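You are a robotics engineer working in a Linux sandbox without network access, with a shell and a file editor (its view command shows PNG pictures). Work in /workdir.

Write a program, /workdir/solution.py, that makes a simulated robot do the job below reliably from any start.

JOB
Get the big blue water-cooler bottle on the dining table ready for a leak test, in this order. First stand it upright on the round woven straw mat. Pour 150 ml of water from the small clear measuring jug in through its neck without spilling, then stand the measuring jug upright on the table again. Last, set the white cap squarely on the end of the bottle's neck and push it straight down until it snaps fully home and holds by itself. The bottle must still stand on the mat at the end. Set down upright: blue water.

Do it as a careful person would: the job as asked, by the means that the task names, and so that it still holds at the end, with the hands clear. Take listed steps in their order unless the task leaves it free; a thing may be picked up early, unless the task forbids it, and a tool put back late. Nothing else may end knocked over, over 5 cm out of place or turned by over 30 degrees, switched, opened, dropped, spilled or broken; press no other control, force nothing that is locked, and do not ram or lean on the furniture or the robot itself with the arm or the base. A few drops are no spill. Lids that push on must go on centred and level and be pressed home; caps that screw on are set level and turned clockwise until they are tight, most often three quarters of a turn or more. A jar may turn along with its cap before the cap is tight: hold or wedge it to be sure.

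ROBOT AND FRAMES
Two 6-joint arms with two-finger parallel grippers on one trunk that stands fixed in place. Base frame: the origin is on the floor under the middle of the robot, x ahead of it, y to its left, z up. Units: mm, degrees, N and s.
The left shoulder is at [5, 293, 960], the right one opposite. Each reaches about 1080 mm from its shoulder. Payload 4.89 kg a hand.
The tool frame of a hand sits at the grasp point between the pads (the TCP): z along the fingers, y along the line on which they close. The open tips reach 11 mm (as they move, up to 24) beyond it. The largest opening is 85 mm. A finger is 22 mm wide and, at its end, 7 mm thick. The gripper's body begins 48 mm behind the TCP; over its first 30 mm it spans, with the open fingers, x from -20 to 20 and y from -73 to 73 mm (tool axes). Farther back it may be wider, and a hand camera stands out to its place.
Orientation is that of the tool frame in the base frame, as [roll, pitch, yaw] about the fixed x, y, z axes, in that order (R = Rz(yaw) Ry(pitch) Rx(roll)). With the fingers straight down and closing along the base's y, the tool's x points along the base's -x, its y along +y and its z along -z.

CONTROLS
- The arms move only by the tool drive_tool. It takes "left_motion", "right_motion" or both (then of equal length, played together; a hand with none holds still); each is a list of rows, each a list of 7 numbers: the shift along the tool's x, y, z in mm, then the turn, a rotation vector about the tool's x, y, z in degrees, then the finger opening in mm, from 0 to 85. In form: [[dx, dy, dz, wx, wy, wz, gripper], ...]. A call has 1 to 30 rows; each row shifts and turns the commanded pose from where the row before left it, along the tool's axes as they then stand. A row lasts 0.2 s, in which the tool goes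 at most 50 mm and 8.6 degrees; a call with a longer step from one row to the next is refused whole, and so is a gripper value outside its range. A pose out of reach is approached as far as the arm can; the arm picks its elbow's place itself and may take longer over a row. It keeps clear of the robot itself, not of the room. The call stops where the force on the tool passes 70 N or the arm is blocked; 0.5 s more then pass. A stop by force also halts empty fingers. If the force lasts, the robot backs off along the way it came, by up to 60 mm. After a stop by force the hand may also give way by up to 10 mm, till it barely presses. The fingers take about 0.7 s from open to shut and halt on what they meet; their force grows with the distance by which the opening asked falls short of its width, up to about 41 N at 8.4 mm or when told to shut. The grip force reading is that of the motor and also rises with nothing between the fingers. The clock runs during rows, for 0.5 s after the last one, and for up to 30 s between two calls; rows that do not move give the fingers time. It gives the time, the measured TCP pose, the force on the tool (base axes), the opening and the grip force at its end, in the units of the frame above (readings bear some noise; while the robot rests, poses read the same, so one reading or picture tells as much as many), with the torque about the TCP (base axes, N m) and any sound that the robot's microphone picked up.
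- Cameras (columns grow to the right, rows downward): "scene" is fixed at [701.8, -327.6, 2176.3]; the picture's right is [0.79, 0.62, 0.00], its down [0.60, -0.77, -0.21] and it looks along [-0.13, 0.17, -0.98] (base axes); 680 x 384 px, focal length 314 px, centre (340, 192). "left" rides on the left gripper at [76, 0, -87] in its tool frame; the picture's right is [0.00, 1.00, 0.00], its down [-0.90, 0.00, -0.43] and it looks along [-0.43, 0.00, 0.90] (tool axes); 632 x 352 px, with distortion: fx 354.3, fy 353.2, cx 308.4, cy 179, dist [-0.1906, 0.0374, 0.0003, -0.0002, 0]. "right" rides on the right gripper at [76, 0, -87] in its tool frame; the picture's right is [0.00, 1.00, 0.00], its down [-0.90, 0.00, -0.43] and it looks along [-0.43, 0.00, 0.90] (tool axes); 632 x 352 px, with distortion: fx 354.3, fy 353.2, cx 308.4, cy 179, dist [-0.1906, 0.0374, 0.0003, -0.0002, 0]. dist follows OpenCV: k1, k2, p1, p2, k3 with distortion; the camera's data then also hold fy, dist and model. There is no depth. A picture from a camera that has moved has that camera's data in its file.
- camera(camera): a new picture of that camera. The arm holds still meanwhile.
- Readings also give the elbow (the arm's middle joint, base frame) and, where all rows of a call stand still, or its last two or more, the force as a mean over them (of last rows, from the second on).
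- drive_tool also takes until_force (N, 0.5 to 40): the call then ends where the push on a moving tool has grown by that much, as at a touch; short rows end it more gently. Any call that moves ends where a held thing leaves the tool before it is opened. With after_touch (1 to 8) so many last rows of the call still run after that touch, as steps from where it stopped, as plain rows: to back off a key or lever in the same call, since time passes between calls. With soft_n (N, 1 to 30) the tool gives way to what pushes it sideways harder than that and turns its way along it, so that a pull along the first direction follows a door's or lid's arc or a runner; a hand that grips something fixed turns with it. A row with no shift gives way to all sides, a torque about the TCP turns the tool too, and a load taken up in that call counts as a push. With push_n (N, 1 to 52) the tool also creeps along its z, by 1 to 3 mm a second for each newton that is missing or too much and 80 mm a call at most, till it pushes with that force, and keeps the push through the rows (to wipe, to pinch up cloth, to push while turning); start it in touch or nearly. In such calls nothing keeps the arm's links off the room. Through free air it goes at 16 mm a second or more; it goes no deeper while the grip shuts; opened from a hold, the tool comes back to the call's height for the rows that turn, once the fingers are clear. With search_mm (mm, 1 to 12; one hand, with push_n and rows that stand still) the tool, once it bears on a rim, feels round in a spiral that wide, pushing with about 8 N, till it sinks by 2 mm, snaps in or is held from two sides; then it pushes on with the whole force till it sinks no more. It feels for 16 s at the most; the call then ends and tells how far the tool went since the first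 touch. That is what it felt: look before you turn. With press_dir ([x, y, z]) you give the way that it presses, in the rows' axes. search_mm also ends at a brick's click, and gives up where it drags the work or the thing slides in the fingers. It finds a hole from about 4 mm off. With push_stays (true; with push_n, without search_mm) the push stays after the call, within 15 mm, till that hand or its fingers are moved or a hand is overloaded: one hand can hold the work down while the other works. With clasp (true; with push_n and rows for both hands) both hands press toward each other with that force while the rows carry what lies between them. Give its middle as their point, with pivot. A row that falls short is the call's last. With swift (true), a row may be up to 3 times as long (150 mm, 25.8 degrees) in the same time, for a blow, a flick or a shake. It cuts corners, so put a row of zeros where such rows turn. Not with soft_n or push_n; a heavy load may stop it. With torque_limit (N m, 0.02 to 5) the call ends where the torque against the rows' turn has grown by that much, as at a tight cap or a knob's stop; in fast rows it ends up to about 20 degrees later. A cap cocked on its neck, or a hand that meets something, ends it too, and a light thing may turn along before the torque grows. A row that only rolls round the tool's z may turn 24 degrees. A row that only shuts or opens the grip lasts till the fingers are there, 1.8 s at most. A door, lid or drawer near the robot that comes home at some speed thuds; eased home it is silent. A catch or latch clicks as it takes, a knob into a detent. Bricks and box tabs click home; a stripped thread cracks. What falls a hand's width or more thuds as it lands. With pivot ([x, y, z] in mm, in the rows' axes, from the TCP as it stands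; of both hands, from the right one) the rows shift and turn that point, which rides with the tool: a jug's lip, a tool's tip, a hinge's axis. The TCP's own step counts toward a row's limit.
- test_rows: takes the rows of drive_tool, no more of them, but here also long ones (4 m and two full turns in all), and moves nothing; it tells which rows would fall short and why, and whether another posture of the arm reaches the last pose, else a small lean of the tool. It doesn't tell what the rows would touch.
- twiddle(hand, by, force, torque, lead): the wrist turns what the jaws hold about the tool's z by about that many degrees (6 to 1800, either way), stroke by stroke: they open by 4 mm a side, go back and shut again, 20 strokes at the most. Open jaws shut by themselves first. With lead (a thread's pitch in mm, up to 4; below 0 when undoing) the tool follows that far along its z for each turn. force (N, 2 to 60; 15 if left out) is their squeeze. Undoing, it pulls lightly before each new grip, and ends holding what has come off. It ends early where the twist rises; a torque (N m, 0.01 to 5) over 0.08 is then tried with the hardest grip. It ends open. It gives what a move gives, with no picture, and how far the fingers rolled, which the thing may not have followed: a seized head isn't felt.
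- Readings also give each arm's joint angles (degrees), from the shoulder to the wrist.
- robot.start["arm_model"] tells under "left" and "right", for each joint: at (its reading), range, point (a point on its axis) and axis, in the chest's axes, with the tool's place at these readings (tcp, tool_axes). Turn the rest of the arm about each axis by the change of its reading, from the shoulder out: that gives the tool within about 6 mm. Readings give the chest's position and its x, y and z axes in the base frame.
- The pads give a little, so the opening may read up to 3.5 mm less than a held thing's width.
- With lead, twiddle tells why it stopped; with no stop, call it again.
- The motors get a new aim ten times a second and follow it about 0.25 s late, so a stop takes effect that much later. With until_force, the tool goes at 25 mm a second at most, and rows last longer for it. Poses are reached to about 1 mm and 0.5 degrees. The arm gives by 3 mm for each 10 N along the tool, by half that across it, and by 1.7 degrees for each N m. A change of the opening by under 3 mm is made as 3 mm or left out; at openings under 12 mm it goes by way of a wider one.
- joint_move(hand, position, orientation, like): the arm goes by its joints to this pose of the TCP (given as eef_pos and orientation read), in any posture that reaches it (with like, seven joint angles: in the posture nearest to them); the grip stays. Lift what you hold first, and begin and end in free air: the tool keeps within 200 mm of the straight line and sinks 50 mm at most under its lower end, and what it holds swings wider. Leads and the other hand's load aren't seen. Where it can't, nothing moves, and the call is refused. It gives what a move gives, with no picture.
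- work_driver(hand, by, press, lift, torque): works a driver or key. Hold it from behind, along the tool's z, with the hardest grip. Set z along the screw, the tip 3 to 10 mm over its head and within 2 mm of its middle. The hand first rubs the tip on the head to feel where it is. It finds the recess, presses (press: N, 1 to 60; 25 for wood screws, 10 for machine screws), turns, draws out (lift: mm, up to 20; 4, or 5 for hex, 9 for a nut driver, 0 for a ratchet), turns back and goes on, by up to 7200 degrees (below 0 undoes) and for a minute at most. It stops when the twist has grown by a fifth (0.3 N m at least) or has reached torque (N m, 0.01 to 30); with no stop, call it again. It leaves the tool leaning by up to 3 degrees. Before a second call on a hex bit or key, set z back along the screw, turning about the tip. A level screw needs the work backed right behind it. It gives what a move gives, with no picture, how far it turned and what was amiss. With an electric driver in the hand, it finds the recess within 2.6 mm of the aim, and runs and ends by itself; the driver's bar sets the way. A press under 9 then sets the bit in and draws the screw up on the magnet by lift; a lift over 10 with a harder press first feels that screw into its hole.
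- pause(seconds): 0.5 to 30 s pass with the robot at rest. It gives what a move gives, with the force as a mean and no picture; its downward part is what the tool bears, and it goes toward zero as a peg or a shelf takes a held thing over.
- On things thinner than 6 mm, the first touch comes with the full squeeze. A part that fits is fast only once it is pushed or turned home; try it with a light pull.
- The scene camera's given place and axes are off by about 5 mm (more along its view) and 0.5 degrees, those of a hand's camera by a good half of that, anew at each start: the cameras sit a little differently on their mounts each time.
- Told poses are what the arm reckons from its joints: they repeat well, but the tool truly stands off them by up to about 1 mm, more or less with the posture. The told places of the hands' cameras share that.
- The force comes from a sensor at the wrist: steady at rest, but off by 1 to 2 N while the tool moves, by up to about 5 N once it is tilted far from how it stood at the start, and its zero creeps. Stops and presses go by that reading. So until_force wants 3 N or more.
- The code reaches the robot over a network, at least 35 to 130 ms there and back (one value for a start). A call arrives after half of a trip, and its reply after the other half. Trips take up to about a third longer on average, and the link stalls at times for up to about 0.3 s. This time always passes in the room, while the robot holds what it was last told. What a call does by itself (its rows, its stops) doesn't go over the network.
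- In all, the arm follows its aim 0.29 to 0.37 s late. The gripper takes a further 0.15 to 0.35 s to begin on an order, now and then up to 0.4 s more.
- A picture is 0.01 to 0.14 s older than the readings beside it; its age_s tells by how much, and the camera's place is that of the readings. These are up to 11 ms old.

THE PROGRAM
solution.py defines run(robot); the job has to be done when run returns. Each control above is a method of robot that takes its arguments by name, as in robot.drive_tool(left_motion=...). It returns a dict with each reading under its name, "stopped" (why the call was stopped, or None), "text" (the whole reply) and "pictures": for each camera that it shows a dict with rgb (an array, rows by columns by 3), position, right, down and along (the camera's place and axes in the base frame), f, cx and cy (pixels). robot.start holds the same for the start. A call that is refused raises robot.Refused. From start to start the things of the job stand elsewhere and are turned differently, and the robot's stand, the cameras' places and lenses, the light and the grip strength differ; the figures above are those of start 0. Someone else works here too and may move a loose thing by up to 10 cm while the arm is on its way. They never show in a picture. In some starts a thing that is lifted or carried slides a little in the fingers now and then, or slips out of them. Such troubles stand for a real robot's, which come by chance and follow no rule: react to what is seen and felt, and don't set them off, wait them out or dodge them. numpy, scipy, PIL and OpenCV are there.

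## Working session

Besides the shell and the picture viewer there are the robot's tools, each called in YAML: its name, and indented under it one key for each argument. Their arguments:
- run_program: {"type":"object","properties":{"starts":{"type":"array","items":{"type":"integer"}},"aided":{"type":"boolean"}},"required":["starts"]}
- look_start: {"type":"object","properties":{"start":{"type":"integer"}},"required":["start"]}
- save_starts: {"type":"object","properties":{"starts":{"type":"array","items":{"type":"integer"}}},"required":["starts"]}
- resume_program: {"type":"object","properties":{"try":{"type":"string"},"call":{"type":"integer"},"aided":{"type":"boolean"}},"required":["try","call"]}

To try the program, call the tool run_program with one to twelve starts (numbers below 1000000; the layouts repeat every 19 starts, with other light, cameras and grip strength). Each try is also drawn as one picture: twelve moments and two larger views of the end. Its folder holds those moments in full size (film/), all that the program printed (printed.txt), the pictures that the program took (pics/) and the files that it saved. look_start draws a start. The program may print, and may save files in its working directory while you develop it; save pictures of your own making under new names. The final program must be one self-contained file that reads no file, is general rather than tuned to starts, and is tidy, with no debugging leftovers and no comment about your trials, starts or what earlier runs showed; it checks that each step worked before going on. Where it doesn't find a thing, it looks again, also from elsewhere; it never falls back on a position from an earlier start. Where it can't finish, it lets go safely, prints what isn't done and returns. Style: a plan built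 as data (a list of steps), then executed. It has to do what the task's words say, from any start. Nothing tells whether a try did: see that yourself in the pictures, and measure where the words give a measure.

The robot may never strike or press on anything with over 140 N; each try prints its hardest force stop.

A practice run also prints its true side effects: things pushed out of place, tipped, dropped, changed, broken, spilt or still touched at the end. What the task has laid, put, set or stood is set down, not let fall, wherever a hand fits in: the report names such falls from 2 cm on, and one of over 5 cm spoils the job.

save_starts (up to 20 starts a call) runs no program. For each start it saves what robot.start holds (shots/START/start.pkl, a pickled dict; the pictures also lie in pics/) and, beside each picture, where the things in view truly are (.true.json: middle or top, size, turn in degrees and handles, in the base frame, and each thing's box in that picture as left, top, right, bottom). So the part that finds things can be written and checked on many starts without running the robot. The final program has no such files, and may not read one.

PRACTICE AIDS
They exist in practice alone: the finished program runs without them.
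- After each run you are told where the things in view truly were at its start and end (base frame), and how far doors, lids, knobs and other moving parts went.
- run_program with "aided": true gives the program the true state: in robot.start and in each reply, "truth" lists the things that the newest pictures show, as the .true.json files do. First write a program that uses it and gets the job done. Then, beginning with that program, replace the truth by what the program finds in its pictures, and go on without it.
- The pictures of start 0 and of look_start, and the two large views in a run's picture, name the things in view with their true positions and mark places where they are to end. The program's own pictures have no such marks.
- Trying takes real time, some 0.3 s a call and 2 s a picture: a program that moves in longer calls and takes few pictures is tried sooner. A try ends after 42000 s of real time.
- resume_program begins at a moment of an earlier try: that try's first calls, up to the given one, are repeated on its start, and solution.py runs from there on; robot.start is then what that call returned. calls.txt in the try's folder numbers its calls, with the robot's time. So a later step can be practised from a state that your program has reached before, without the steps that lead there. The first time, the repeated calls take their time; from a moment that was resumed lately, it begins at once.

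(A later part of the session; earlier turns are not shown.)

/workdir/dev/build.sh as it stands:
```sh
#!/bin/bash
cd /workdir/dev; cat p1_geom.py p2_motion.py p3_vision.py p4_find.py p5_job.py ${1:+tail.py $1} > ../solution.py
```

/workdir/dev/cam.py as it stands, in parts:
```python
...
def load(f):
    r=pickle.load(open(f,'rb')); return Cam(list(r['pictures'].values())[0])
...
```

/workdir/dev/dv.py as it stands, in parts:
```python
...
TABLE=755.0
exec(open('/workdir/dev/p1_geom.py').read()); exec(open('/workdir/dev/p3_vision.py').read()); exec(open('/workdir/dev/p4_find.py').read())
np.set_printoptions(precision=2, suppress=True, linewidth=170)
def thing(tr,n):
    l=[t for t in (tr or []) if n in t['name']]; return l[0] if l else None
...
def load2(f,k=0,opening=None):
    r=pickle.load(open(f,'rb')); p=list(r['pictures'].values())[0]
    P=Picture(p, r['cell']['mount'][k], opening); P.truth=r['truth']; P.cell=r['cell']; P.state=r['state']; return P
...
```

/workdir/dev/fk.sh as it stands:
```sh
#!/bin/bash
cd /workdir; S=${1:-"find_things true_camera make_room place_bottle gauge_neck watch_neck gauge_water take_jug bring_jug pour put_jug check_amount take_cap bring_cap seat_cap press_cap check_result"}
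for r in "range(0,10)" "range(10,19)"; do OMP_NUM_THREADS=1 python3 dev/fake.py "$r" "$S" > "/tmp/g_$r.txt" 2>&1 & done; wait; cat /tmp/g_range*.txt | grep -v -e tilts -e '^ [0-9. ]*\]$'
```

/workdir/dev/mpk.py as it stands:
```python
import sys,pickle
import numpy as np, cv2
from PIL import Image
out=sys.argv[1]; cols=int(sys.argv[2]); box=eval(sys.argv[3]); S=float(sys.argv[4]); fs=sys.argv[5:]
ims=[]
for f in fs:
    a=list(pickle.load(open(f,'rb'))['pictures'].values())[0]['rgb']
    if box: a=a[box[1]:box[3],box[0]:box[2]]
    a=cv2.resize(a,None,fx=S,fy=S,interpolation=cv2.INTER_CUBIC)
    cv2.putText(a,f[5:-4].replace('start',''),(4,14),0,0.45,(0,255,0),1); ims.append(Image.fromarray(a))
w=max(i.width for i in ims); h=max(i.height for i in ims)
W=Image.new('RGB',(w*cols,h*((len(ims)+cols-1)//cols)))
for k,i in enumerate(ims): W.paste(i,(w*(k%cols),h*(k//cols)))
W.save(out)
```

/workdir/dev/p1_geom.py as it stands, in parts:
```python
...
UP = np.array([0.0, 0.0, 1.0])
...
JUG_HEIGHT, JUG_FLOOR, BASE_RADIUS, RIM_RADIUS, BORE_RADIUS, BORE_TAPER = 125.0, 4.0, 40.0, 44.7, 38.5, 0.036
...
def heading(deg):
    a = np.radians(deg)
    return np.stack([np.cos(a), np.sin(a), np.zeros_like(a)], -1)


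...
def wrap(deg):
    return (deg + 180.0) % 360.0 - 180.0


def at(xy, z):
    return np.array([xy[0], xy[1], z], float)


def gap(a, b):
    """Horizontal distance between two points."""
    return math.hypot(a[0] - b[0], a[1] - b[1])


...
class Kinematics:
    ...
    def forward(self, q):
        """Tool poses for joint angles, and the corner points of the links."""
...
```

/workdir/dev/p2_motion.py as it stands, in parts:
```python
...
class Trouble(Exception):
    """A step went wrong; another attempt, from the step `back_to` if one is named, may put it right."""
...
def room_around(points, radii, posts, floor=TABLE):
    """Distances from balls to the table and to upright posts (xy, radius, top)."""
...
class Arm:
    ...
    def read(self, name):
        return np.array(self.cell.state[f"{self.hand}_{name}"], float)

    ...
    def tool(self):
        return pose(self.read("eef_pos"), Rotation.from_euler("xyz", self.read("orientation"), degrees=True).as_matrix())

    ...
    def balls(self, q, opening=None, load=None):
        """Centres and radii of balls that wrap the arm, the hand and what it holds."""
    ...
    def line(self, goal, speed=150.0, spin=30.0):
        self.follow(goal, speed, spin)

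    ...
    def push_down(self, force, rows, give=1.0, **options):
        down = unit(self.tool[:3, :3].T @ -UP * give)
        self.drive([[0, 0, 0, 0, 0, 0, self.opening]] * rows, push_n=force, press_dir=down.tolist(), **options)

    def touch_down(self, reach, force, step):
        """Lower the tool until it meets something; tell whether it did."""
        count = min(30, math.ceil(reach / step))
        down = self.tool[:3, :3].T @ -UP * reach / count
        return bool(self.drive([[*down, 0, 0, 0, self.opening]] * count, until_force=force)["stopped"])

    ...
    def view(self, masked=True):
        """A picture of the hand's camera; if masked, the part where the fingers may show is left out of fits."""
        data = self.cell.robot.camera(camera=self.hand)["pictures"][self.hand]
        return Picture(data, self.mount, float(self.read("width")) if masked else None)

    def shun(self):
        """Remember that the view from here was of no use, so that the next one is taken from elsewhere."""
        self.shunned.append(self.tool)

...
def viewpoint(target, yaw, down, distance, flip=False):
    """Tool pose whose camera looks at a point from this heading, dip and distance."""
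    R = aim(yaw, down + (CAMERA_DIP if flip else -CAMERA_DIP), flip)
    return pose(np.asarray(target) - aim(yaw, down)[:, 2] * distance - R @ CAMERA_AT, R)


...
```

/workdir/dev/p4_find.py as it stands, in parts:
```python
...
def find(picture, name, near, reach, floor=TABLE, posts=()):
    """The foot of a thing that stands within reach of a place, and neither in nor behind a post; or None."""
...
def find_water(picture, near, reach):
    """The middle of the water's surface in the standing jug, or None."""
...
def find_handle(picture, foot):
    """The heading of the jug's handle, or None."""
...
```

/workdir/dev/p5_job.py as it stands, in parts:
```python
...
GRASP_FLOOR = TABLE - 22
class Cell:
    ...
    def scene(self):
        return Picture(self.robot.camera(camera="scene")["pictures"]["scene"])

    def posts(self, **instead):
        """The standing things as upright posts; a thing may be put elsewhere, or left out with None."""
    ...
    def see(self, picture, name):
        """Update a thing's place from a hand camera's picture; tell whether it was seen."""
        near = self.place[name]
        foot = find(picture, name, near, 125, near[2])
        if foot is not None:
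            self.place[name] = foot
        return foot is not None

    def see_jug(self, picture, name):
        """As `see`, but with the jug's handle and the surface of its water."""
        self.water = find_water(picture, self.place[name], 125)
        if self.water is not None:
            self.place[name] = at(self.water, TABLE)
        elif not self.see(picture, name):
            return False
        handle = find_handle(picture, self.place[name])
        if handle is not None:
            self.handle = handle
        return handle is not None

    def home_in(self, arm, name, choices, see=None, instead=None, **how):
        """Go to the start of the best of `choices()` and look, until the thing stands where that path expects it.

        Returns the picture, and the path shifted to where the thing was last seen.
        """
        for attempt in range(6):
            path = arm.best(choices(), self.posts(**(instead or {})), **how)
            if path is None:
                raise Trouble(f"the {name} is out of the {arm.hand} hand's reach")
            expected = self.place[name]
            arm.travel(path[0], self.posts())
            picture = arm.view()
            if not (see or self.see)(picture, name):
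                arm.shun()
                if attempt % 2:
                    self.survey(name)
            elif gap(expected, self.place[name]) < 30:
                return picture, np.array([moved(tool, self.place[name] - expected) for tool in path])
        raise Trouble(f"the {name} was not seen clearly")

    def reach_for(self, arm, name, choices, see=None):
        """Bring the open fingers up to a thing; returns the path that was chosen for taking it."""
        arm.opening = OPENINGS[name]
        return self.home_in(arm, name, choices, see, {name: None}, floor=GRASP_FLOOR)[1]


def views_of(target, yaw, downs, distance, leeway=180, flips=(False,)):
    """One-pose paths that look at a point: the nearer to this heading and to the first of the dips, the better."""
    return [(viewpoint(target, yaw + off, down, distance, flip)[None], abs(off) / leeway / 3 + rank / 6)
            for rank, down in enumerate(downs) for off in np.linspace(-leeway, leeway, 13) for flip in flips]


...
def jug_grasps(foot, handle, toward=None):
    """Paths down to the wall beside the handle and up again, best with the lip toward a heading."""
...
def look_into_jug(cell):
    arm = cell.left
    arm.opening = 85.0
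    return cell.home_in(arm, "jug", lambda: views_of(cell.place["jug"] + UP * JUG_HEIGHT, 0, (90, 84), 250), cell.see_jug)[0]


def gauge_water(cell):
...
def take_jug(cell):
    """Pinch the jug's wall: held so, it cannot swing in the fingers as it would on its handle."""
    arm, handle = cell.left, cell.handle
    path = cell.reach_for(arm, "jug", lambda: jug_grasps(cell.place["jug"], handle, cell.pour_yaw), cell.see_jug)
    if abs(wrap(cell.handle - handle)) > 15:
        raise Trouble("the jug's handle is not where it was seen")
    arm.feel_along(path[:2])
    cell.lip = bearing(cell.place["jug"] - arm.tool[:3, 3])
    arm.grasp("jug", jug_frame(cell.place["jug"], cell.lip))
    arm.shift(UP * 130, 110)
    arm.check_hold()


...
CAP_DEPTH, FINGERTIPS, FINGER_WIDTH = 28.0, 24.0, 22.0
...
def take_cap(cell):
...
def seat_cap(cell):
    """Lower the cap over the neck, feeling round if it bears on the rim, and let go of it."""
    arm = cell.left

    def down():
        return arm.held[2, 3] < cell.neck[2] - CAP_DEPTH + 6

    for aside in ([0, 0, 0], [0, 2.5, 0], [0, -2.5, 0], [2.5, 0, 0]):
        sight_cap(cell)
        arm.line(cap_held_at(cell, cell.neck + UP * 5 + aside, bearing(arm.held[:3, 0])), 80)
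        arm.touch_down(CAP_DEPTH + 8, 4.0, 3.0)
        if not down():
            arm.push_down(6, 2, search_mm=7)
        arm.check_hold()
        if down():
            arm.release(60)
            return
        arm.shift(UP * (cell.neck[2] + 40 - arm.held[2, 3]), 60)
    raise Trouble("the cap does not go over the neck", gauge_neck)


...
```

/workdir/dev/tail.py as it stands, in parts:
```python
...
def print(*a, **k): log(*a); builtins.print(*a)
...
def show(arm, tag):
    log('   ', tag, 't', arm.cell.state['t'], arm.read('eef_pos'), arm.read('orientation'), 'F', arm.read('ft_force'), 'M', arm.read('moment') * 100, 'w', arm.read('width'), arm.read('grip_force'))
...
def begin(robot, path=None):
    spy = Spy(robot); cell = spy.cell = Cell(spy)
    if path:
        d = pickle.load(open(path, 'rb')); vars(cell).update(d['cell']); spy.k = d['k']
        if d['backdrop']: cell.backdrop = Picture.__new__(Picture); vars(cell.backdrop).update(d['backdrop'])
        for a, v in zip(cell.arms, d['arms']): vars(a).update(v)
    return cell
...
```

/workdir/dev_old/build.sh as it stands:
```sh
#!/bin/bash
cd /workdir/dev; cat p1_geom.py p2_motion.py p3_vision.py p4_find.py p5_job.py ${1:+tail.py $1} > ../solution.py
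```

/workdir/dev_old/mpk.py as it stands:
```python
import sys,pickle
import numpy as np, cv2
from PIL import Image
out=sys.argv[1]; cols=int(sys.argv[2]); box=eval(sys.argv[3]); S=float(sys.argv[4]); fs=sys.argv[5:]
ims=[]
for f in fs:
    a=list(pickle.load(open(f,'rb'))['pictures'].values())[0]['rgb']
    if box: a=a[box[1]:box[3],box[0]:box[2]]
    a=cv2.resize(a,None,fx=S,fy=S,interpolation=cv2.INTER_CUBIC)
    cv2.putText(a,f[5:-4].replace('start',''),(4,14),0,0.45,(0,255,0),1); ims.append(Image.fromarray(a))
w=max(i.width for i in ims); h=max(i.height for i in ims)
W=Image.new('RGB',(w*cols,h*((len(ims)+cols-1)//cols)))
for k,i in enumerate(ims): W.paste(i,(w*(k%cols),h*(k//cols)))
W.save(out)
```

View /tmp/m.png

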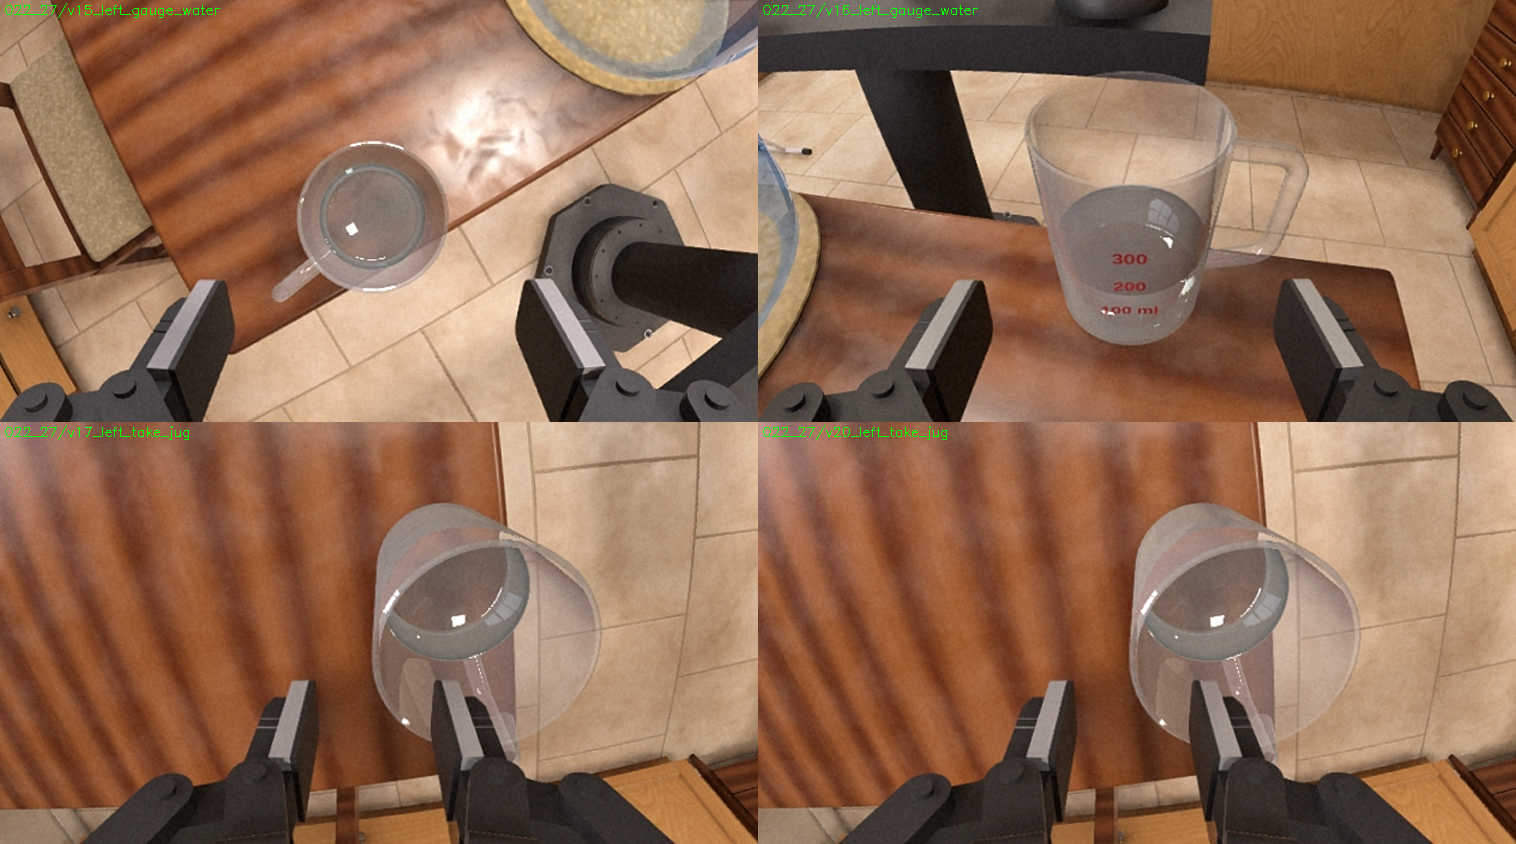

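```bash
cd /workdir; for n in 21 23 24 29 22 31 32; do echo "== $n"; sed -n '/^bring_cap/,/^seat_cap/p' runs/022_start$n/log.txt | grep -v -E "^bring_cap|^seat_cap" | sed -E 's/array//g; s/cpu.*//; s/\(left hand\): the force.*//; s/, .stopped.*//; s/ +/ /g' | cut -c1-150; done; sed -n '/^gauge_water/,/^take_jug/p' runs/022_start24/log.txt | cut -c1-150; sed -n '37,49p' runs/022_start24/calls.txt | tr '\n' ';'
```

```text
== 21
 motion (9, 14, 12) (([ 2. , -1.4, 1.9]), ([0.6, 0.2, 0. ])) 
 motion (5, 10, 0.5) (([-0.6, 2.9, 0. ]), ([ 0., 0., -0.])) 
 166.0 ["stopped in row 4 
 172.1 ['the left tool went since the first touch: [1.3, -0.9, -26.8]'
 push 6 t 172.1 [ 544.6 71.1 1233.2] [179.6 -45. -75.2] F [ 0.7 -0.3 -0.9] M [-17. -2. -3.] w 61.3 19.8
== 23
 motion (9, 14, 12) (([ 1.7, -0.7, -0.6]), ([-0., 0., -0.])) 
 motion (5, 10, 0.5) (([-0.2, 0.4, -0. ]), ([0., 0., 0.])) 
 170.5 ["stopped in row 4 
 190.9 ['the left tool went since the first touch: [-5.6, 0.4, 1.0]']
 push 6 t 190.9 [ 569.5 190.5 1234.3] [-179.6 -44.9 -90.4] F [ 4.2 -2.2 5.6] M [24. -2. -7.] w 61.5 24.7
== 24
 motion (9, 14, 12) (([ 0.5, -0.3, -0.7]), ([-0.5, 0. , 0. ])) 
 motion (5, 10, 0.5) (([-0.4, -0.2, 0. ]), ([0., 0., 0.])) 
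 184.4 ["stopped in row 4 
 204.5 ['the left tool went since the first touch: [-5.4, 0.8, 0.7]']
 push 6 t 204.5 [ 554.3 181.8 1233.6] [-179.4 -44.2 -90.6] F [5.9 2.4 8.5] M [-31. 13. -23.] w 61.5 12.7
== 29
 motion (9, 14, 12) (([ 1.8, -1.3, 0.8]), ([1.3, 0.8, 0. ])) 
 motion (5, 10, 0.5) (([-0.4, 0.4, 0. ]), ([0., 0., 0.])) 
 199.9 ["stopped in row 4 
 219.6 ['the left tool went since the first touch: [1.2, 5.7, 0.4]']
 push 6 t 219.6 [ 547.1 63.8 1233.3] [180. -47.2 -60.5] F [-2.1 -2.9 6.3] M [-35. -17. 11.] w 61.2 15.0
== 22
 motion (9, 14, 12) (([ 1.6, -0.5, -0.1]), ([ 0., 0., -0.])) 
 motion (5, 10, 0.5) (([-1.1, -0.4, 0. ]), ([0., 0., 0.])) 
 216.9 ["stopped in row 4 
 236.7 ['the left tool went since the first touch: [0.2, 5.6, 0.7]']
 push 6 t 236.7 [ 641.1 239.8 1234.1] [-179.9 -45.6 -60.1] F [-0.1 -1.7 6.8] M [-6. 8. -4.] w 60.8 14.9
== 31
 motion (9, 14, 12) (([ 1.2, -0.7, -0.4]), ([ 0.1, -0. , 0. ])) 
 motion (5, 10, 0.5) (([-1.9, 0.3, -0. ]), ([0., 0., 0.])) 
 189.7 ["stopped in row 4 
 196.4 ['the left tool went since the first touch: [0.4, -0.5, -21.7]'
 push 6 t 196.4 [ 554.3 131.4 1238.2] [-179.7 -44. -90.4] F [ 5.3 -0.8 -3.3] M [ 9. 59. -52.] w 61.6 13.9
== 32
 motion (9, 14, 12) (([ 0.2, -0.1, 0.4]), ([0.5, 0. , 0. ])) 
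 motion (5, 10, 0.5) (([-2. , -1.7, -0. ]), ([0., 0., 0.])) 
 185.5 ["stopped in row 4 
 199.7 ['the left tool went since the first touch: [0.7, 1.1, -10.0]'
 push 6 t 199.7 [ 544.1 157.3 1251.7] [-178.8 -46.7 -90.7] F [4.5 0.6 4.4] M [ 33. 36. -40.] w 61.6 23.6
 motion (9, 14, 12) (([-0.1, 0.1, 1.8]), ([-9.1, -0.1, -0.1])) 
 motion (5, 10, 0.5) (([-0.9, 1.2, -0.2]), ([0., 0., 0.])) 
 206.2 ["stopped in row 4 
 216.9 ['the left tool went since the first touch: [1.3, -4.7, -27.1]'
 push 6 t 216.9 [ 544.7 153.6 1234.9] [-179.6 -36.5 -90.2] F [3.2 1.1 3.8] M [ 12. 29. -24.] w 61.6 23.4
gauge_water call 37 t 101.9 wall 208 {'bottle': [0.2, -0.6], 'mat': [1.7, -5.3], 'cap': [0.3, -0.9], 'jug': [0.9, -0.4]}
    volume 200.9 top view 199.4
take_jug call 48 t 130.1 wall 264 {'bottle': [0.2, -0.6], 'mat': [1.7, -5.3], 'cap': [0.3, -0.9]}
37 102.0 s camera;38 107.6 s drive_tool;39 107.7 s camera;40 110.9 s drive_tool;41 111.0 s camera;42 116.1 s drive_tool;43 116.2 s camera;44 120.5 s drive_tool;45 120.6 s camera;46 125.2 s drive_tool;47 127.1 s drive_tool;48 130.1 s drive_tool;49 134.2 s drive_tool;
```

```bash
cd /workdir/dev; python3 - <<'E'
s=open('p5_job.py').read()
old=s[s.index("    def see_jug("):s.index("    def home_in(")]
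new='''    def see_jug(self, picture, name):
        """As `see`, but by the surface of the jug's water where that shows."""
        self.water = find_water(picture, self.place[name], 125)
        if self.water is None:
            return self.see(picture, name)
        self.place[name] = at(self.water, TABLE)
        return True

    def see_handle(self, picture, name):
        """As `see_jug`, from above and with the heading of the handle."""
        handle = find_handle(picture, self.place[name]) if self.see_jug(picture, name) else None
        if handle is not None:
            self.handle = handle
        return handle is not None

'''
s=s.replace(old,new)
s=s.replace('''    return cell.home_in(arm, "jug", lambda: views_of(cell.place["jug"] + UP * JUG_HEIGHT, 0, (90, 84), 250), cell.see_jug)[0]
''','''    return cell.home_in(arm, "jug", lambda: views_of(cell.place["jug"] + UP * JUG_HEIGHT, 0, (90, 84), 250),
                        cell.see_handle)[0]
''')
s=s.replace('''    arm, handle = cell.left, cell.handle
    path = cell.reach_for(arm, "jug", lambda: jug_grasps(cell.place["jug"], handle, cell.pour_yaw), cell.see_jug)
    if abs(wrap(cell.handle - handle)) > 15:
        raise Trouble("the jug's handle is not where it was seen")
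''','''    arm, stood = cell.left, cell.place["jug"]
    path = cell.reach_for(arm, "jug", lambda: jug_grasps(cell.place["jug"], cell.handle, cell.pour_yaw), cell.see_jug)
    if gap(cell.place["jug"], stood) > 15:
        arm.shun()
        raise Trouble("the jug is not where its handle was seen")
''')
s=s.replace('''        arm.touch_down(CAP_DEPTH + 8, 4.0, 3.0)
        if not down():
            arm.push_down(6, 2, search_mm=7)
''','''        for force in (4.0, 6.0):
            if not down():
                arm.touch_down(CAP_DEPTH + 8, force, 3.0)
        if not down():
            arm.push_down(6, 2, search_mm=7)
''')
open('p5_job.py','w').write(s)
E
cat > /tmp/t4.py <<'E'
exec(open('/workdir/dev/dv.py').read())
out=[]
for f in sorted(glob.glob('runs/019_*/v*left_take_jug.pkl')+glob.glob('runs/02[12]_*/v*left_take_jug.pkl')):
    P=load2(f,0,36); t=thing(P.truth,'measuring'); c=np.array(t['centre'])-21*heading(t['yaw']); near=P.cell['place']['jug']
    w=find_water(P,near,125); j=find(P,'jug',near,125)
    out.append(f"{f[5:21]} w {None if w is None else (w-near)[:2].round(1)} j {None if j is None else (j-near)[:2].round(1)}")
for a in zip(*[iter(out+['',''])]*2): print(*a,sep='   |  ')
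E
cd ..; python3 /tmp/t4.py
```

```text
Traceback (most recent call last):
  File "/tmp/t4.py", line 5, in <module>
    w=find_water(P,near,125); j=find(P,'jug',near,125)
                                ~~~~^^^^^^^^^^^^^^^^^^
  File "<string>", line 30, in find
NameError: name 'room_around' is not defined
```

```bash
cd /workdir; sed -i "s#exec(open('/workdir/dev/p3_vision.py').read());#exec(open('/workdir/dev/p2_motion.py').read()); exec(open('/workdir/dev/p3_vision.py').read());#" dev/dv.py; python3 /tmp/t4.py
```

```text
019_start0/v17_l w [-1.5 -2.5] j [-0.3 -1. ]   |  019_start1/v17_l w None j [-0.5  0.4]
019_start11/v17_ w None j [-0.2  0.5]   |  019_start14/v17_ w None j [-0.4 -0.6]
019_start15/v23_ w None j [-0.   1.9]   |  019_start16/v19_ w None j [0.4 0. ]
019_start17/v17_ w None j [-0.7 -0. ]   |  019_start3/v23_l w None j [-0.9  0.4]
019_start6/v17_l w None j [-0. -1.]   |  019_start9/v17_l w None j [-0.1  0.5]
021_start0/v07_l w None j [-0.5 -0.3]   |  021_start1/v07_l w None j [ 1.2 -1. ]
021_start14/v07_ w None j [-0.2 -0.4]   |  021_start3/v07_l w None j [-1.4  0.7]
021_start6/v07_l w None j [ 0.2 -0.7]   |  021_start9/v07_l w None j [-0.2  0.8]
022_start21/v17_ w None j [0.3 0.4]   |  022_start22/v19_ w None j [ 0.6 -0.5]
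022_start23/v17_ w None j [-1.1  0.6]   |  022_start24/v17_ w None j None
022_start24/v18_ w None j [0. 0.]   |  022_start24/v20_ w None j [1.4 5.6]
022_start25/v17_ w None j [ 0.6 -0.2]   |  022_start26/v17_ w None j [0.8 0.7]
022_start27/v17_ w None j [-0.2 -0.4]   |  022_start27/v20_ w None j [-0.2 -0.6]
022_start27/v23_ w None j [-0.2 -0.2]   |  022_start27/v26_ w None j [ 0.1 -0.5]
022_start27/v29_ w None j [-0.1 -0.5]   |  022_start29/v17_ w None j [1.1 0.7]
022_start29/v20_ w None j [1.3 0.9]   |  022_start31/v17_ w None j [-0.3 -0.6]
022_start31/v18_ w None j [ 0.2 -0.2]   |  022_start31/v20_ w None j None
022_start31/v21_ w None j [13.  -2.1]   |  022_start32/v17_ w None j [ 0.5 -0.3]
022_start33/v17_ w None j [1.2 0. ]   |  022_start37/v19_ w None j [0.8 0.1]
   |  
```

```bash
cd /workdir/dev; python3 - <<'E'
s=open('p5_job.py').read()
old=s[s.index("    def see_jug("):s.index("    def home_in(")]
new='''    def see_jug(self, picture, name):
        """As `see`, from above, with the surface of the jug's water and the heading of its handle."""
        self.water = find_water(picture, self.place[name], 125)
        if self.water is not None:
            self.place[name] = at(self.water, TABLE)
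        elif not self.see(picture, name):
            return False
        handle = find_handle(picture, self.place[name])
        if handle is not None:
            self.handle = handle
        return handle is not None

'''
s=s.replace(old,new)
s=s.replace('''0, (90, 84), 250),
                        cell.see_handle)[0]''','''0, (90, 84), 250),
                        cell.see_jug)[0]''')
s=s.replace("cell.handle, cell.pour_yaw), cell.see_jug)","cell.handle, cell.pour_yaw))")
s=s.replace("def reach_for(self, arm, name, choices, see=None):","def reach_for(self, arm, name, choices):")
s=s.replace("self.home_in(arm, name, choices, see, {name: None}, floor=GRASP_FLOOR)[1]","self.home_in(arm, name, choices, instead={name: None}, floor=GRASP_FLOOR)[1]")
open('p5_job.py','w').write(s)
E
./build.sh; ./fk.sh | grep -c TROUBLE; cd ..; for n in 29 32 33; do grep -A8 "Could not take the" runs/022_start$n/log.txt | cut -c1-140 | head -3; done; python3 dev/mpk.py /tmp/m.png 3 None 0.8 runs/022_start24/v17* runs/022_start31/v2[01]* $(ls runs/022_start32/v*take_cap.pkl runs/022_start33/v*take_cap.pkl) runs/022_start29/v18*
```

```text
0
Could not take the jug: the left arm was stopped: stopped in row 8 (left hand): the held thing left the tool; the commanded pose is now the 
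gauge_water call 51 t 127.0 wall 285 {'bottle': [-0.7, 1.9], 'mat': [-2.2, 0.9], 'cap': [-0.9, 1.6], 'jug': [-1.9, 1.7]}
    volume 208.1 top view 210.0
Could not take the cap: the left arm was stopped: stopped in row 8 (left hand): the held thing left the tool; the commanded pose is now the 
       172.6 ['the left upper arm leant on something, up to 19 N']
       174.6 ['the left upper arm leant on something, up to 15 N']
Could not take the cap: the left arm was stopped: stopped in row 6 (left hand): the held thing left the tool; the commanded pose is now the 
take_cap call 70 t 183.1 wall 780 {'bottle': [-2.5, 1.2], 'mat': [-1.5, 0.9], 'jug': [-0.9, 0.9]}
bring_cap call 71 t 187.5 wall 790 {'bottle': [-2.5, 1.2], 'mat': [-1.5, 0.9], 'jug': [-0.9, 0.9]}
```

View /tmp/m.png

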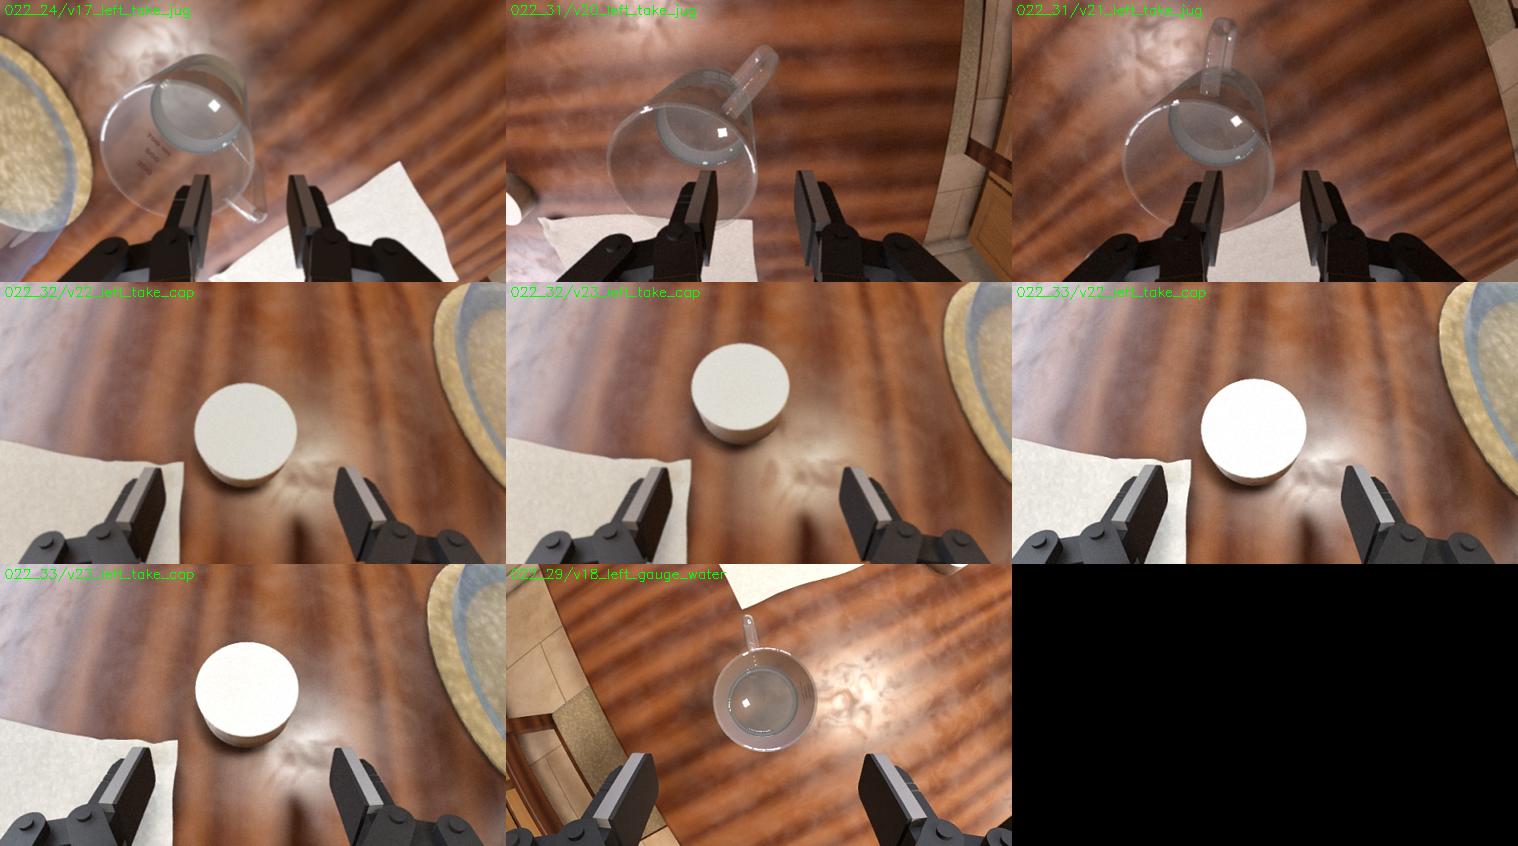

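```bash
cd /workdir; grep -l "leant" runs/*/log.txt runs/*/printed.txt; grep -h -v -E "call [0-9]+ t|motion|force on the tool changed|first touch|heard: snap|push |mount|volume|slip|cap \(|About|The bottle|Could not" runs/022_*/log.txt runs/019_*/printed.txt | cut -c1-170 | sort | uniq | head -20; sed -n '/^check_amount/,/^bring_cap/p' runs/022_start32/log.txt | cut -c1-200; sed -n '61,76p' runs/022_start32/calls.txt | tr '\n' ';'; python3 - <<'E'
import pickle,glob,numpy as np
for f in sorted(glob.glob('/workdir/runs/022_start3[23]/v*take_cap.pkl')):
    s=pickle.load(open(f,'rb'))['state']; print(f[-40:],s['t'],s['left_eef_pos'],s['left_orientation'],s['left_joint angles'],s['left_elbow'])
E
```

```text
runs/022_start32/log.txt
runs/005_start12/printed.txt
       113.5 ['stopped in row 8 (left hand): the held thing left the tool; the commanded pose is now the measured one']
       155.0 ['heard: thud']
       160.9 ['stopped in row 8 (left hand): the held thing left the tool; the commanded pose is now the measured one']
       165.5 ['stopped in row 1 (left hand): the held thing left the tool; the commanded pose is now the measured one']
       167.2 ['stopped in row 6 (left hand): the held thing left the tool; the commanded pose is now the measured one']
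       172.6 ['the left upper arm leant on something, up to 19 N']
       174.6 ['the left upper arm leant on something, up to 15 N']
       177.1 ['the left upper arm leant on something, up to 5 N']
       50.0 ['stopped in row 11 (left hand): the held thing left the tool; the commanded pose is now the measured one']
Not done: check the capped bottle.
check_amount call 57 t 148.6 wall 643 {'bottle': [-1.5, 2.9], 'mat': [2.2, 4.0], 'cap': [-1.3, 2.8], 'jug': [-1.9, 3.5]}
       160.9 ['stopped in row 8 (left hand): the held thing left the tool; the commanded pose is now the measured one']
Could not take the cap: the left arm was stopped: stopped in row 8 (left hand): the held thing left the tool; the commanded pose is now the measured one.
       172.6 ['the left upper arm leant on something, up to 19 N']
       174.6 ['the left upper arm leant on something, up to 15 N']
       177.1 ['the left upper arm leant on something, up to 5 N']
take_cap call 70 t 177.1 wall 701 {'bottle': [-1.5, 2.9], 'mat': [2.2, 4.0], 'jug': [-1.9, 3.5]}
bring_cap call 71 t 181.6 wall 712 {'bottle': [-1.5, 2.9], 'mat': [2.2, 4.0], 'jug': [-1.9, 3.5]}
61 159.0 s drive_tool;62 160.9 s drive_tool;63 162.4 s pause;64 163.7 s drive_tool;65 165.7 s drive_tool;66 167.8 s drive_tool;67 167.9 s camera;68 172.6 s drive_tool;69 174.6 s drive_tool;70 177.1 s drive_tool;71 181.6 s drive_tool;72 181.6 s camera;73 181.7 s camera;74 184.2 s drive_tool;75 185.5 s drive_tool;76 199.7 s drive_tool;r/runs/022_start32/v22_left_take_cap.pkl 152.8 [848.1, 248.2, 825.7] [179.7, -45.4, -89.9] [-9.8, 53.5, 0.0, 67.0, 110.4, 45.5, 76.0] [398.0, 471.0, 1212.8]
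r/runs/022_start32/v23_left_take_cap.pkl 167.8 [848.7, 248.6, 824.3] [-179.8, -44.7, -90.0] [-9.7, 53.4, 0.0, 67.5, 111.7, 46.0, 76.6] [398.0, 471.0, 1212.9]
r/runs/022_start33/v22_left_take_cap.pkl 159.1 [848.9, 246.7, 825.9] [-179.8, -45.3, -90.3] [-9.7, 53.5, 0.0, 67.1, 110.9, 45.5, 76.2] [397.9, 471.0, 1213.0]
r/runs/022_start33/v23_left_take_cap.pkl 174.6 [848.3, 247.3, 824.6] [-179.7, -44.9, -90.3] [-9.6, 53.4, 0.0, 67.3, 111.3, 45.9, 76.3] [398.1, 470.1, 1212.9]
```

View /workdir/runs/022_start32/film.png

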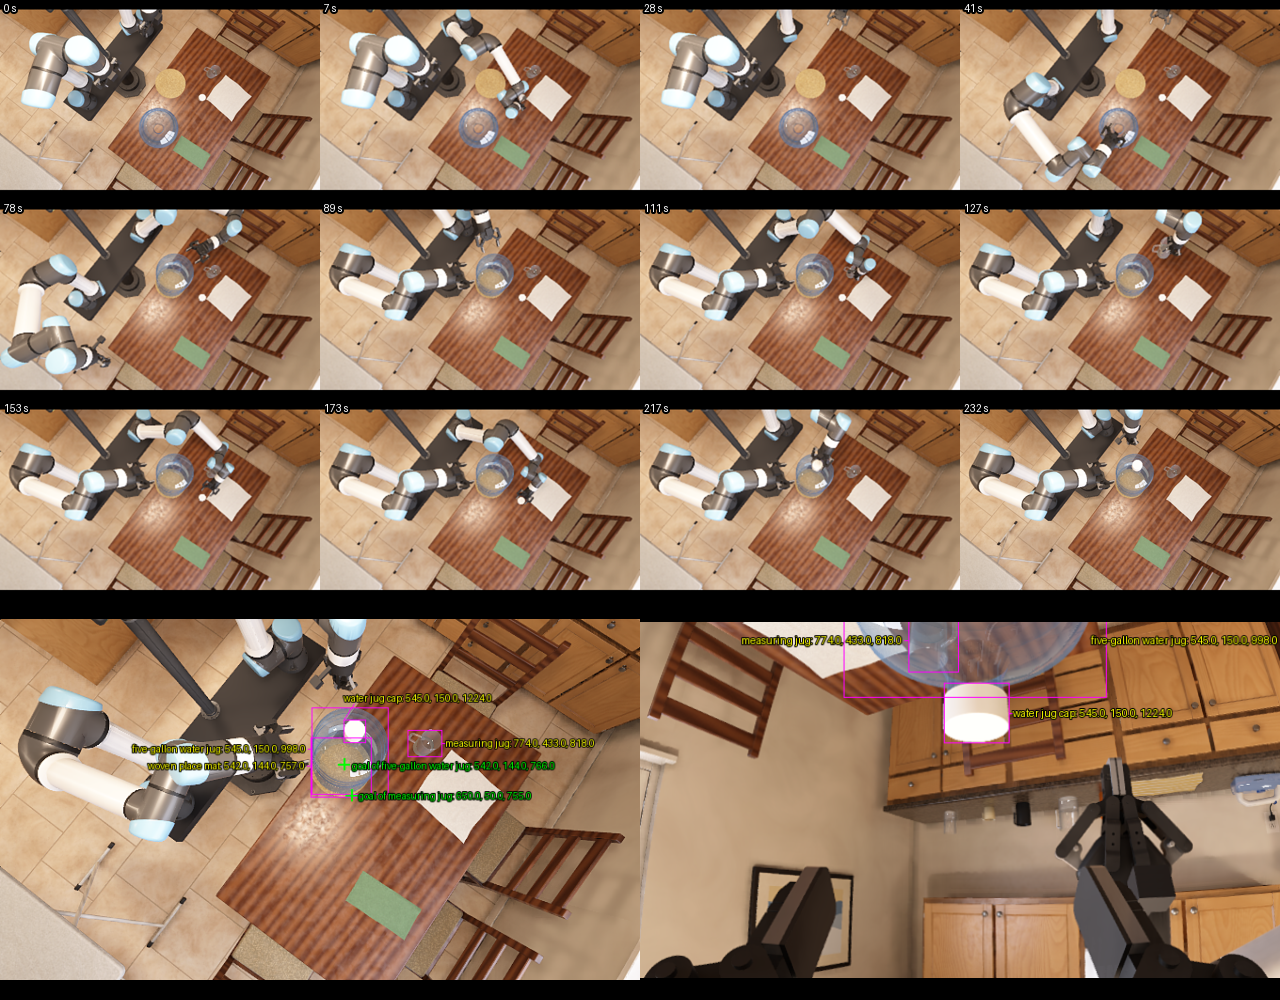

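```bash
cd /workdir; grep -B2 -A2 leant runs/005_start12/printed.txt | cut -c1-200 | head; cat > dev/e15.py <<'E'
def run(robot):
    cell = begin(robot, '/workdir/runs/022_start32/st_057_check_amount.pkl'); L = cell.left; R = cell.right
    show(L, 'at'); print(L.read('joint angles'), L.read('elbow'), 'side', L.kin.side, L.kin.upper, L.kin.fore, 'tool', L.tool[:3, 3])
    print(L.kin.forward(L.joints)[1]); c, r = L.balls(L.joints); print(room_around(c, r, cell.posts(cap=None))[0][:12])
    cell.scene(); print(thing(cell.robot.truth, 'gallon'))
    R.line(viewpoint([450, 300, 1130], 75, 5, 480), 100); R.view(); print(thing(cell.robot.truth, 'gallon'))
E
cd dev; ./build.sh e15.py
```

```text
D [[ -13.   56.  112.  238.  119. -170.]] [[  -7.   51.  122.  241.  124. -168.]]
   stopped: stopped in row 7 (left hand): the arm was blocked; the commanded pose is now the measured one
    ['the left forearm leant on something, up to 20 N', 'stops so far: 1', 'stopped in row 7 (left hand): the arm was blocked; the commanded pose is now the measured one']
Traceback (most recent call last):
```

resume_program:
  try: "022_start32"
  call: 68
  aided: true

```text
start 32: the program ran to its end; ended at 182 s after 4 calls; force stops 0; side effects: water jug is still touched; picture: runs/023_start32/film.png
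truly, at the start (base frame, mm): five-gallon water jug middle [678.0, -230.0, 994.0], turned -154.0 degrees; woven place mat middle [542.0, 144.0, 757.0], turned -24.0 degrees; measuring jug middle [774.0, 431.0, 818.0], turned -167.0 degrees; dining table top [650.0, 50.0, 755.0], turned 90.0 degrees
truly, at the end (base frame, mm): five-gallon water jug middle [546.0, 149.0, 998.0], turned -154.0 degrees; woven place mat middle [542.0, 144.0, 757.0], turned -24.0 degrees; measuring jug middle [774.0, 433.0, 818.0], turned -169.0 degrees; dining table top [650.0, 50.0, 755.0], turned 90.0 degrees; water jug cap middle [858.0, 172.0, 771.0], turned 91.0 degrees; white napkin middle [1048.0, 350.0, 756.0], its own corners [[1191.0, 181.0, 757.0], [1216.0, 483.0, 756.0], [913.0, 513.0, 758.0], [893.0, 214.0, 755.0]], 100% lying open
[ -4.4  59.1   0.   65.1 119.9  44.8  83.8] [ 424.1  441.  1178. ] side 133.99807000000004 425.04039108042747 391.94853079118286 tool [856.8 175.1 780.5]
[[[  70.   286.5  959.9]
  [ 433.5  314.5 1178.3]
  [ 423.2  448.1 1178.3]
  [ 746.5  473.1  958.2]
  [ 756.8  339.5  958.2]
  [ 856.3  347.1  950.7]]]
[142.9 170.2 197.5 168.4 128.6  90.6  55.8  32.2  27.6  29.6  77.1 134.5]
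{'name': 'five-gallon water jug', 'centre': [545.0, 150.0, 998.0], 'size': [270.0, 257.0, 478.0], 'yaw': -154.0, 'tilt': 0, 'foot_top_z': [759.0, 1237.0]}
{'name': 'five-gallon water jug', 'centre': [546.0, 149.0, 998.0], 'size': [270.0, 257.0, 478.0], 'yaw': -154.0, 'tilt': 0, 'foot_top_z': [759.0, 1237.0]}
```

```bash
cd /workdir; ls runs/023_start32/; python3 dev/mpk.py /tmp/m.png 2 None 1.5 runs/023_start32/v0*.pkl
```

```text
calls.txt
film
film.png
log.txt
pics
printed.txt
solution.py
v01_scene_.pkl
v02_right_.pkl
```

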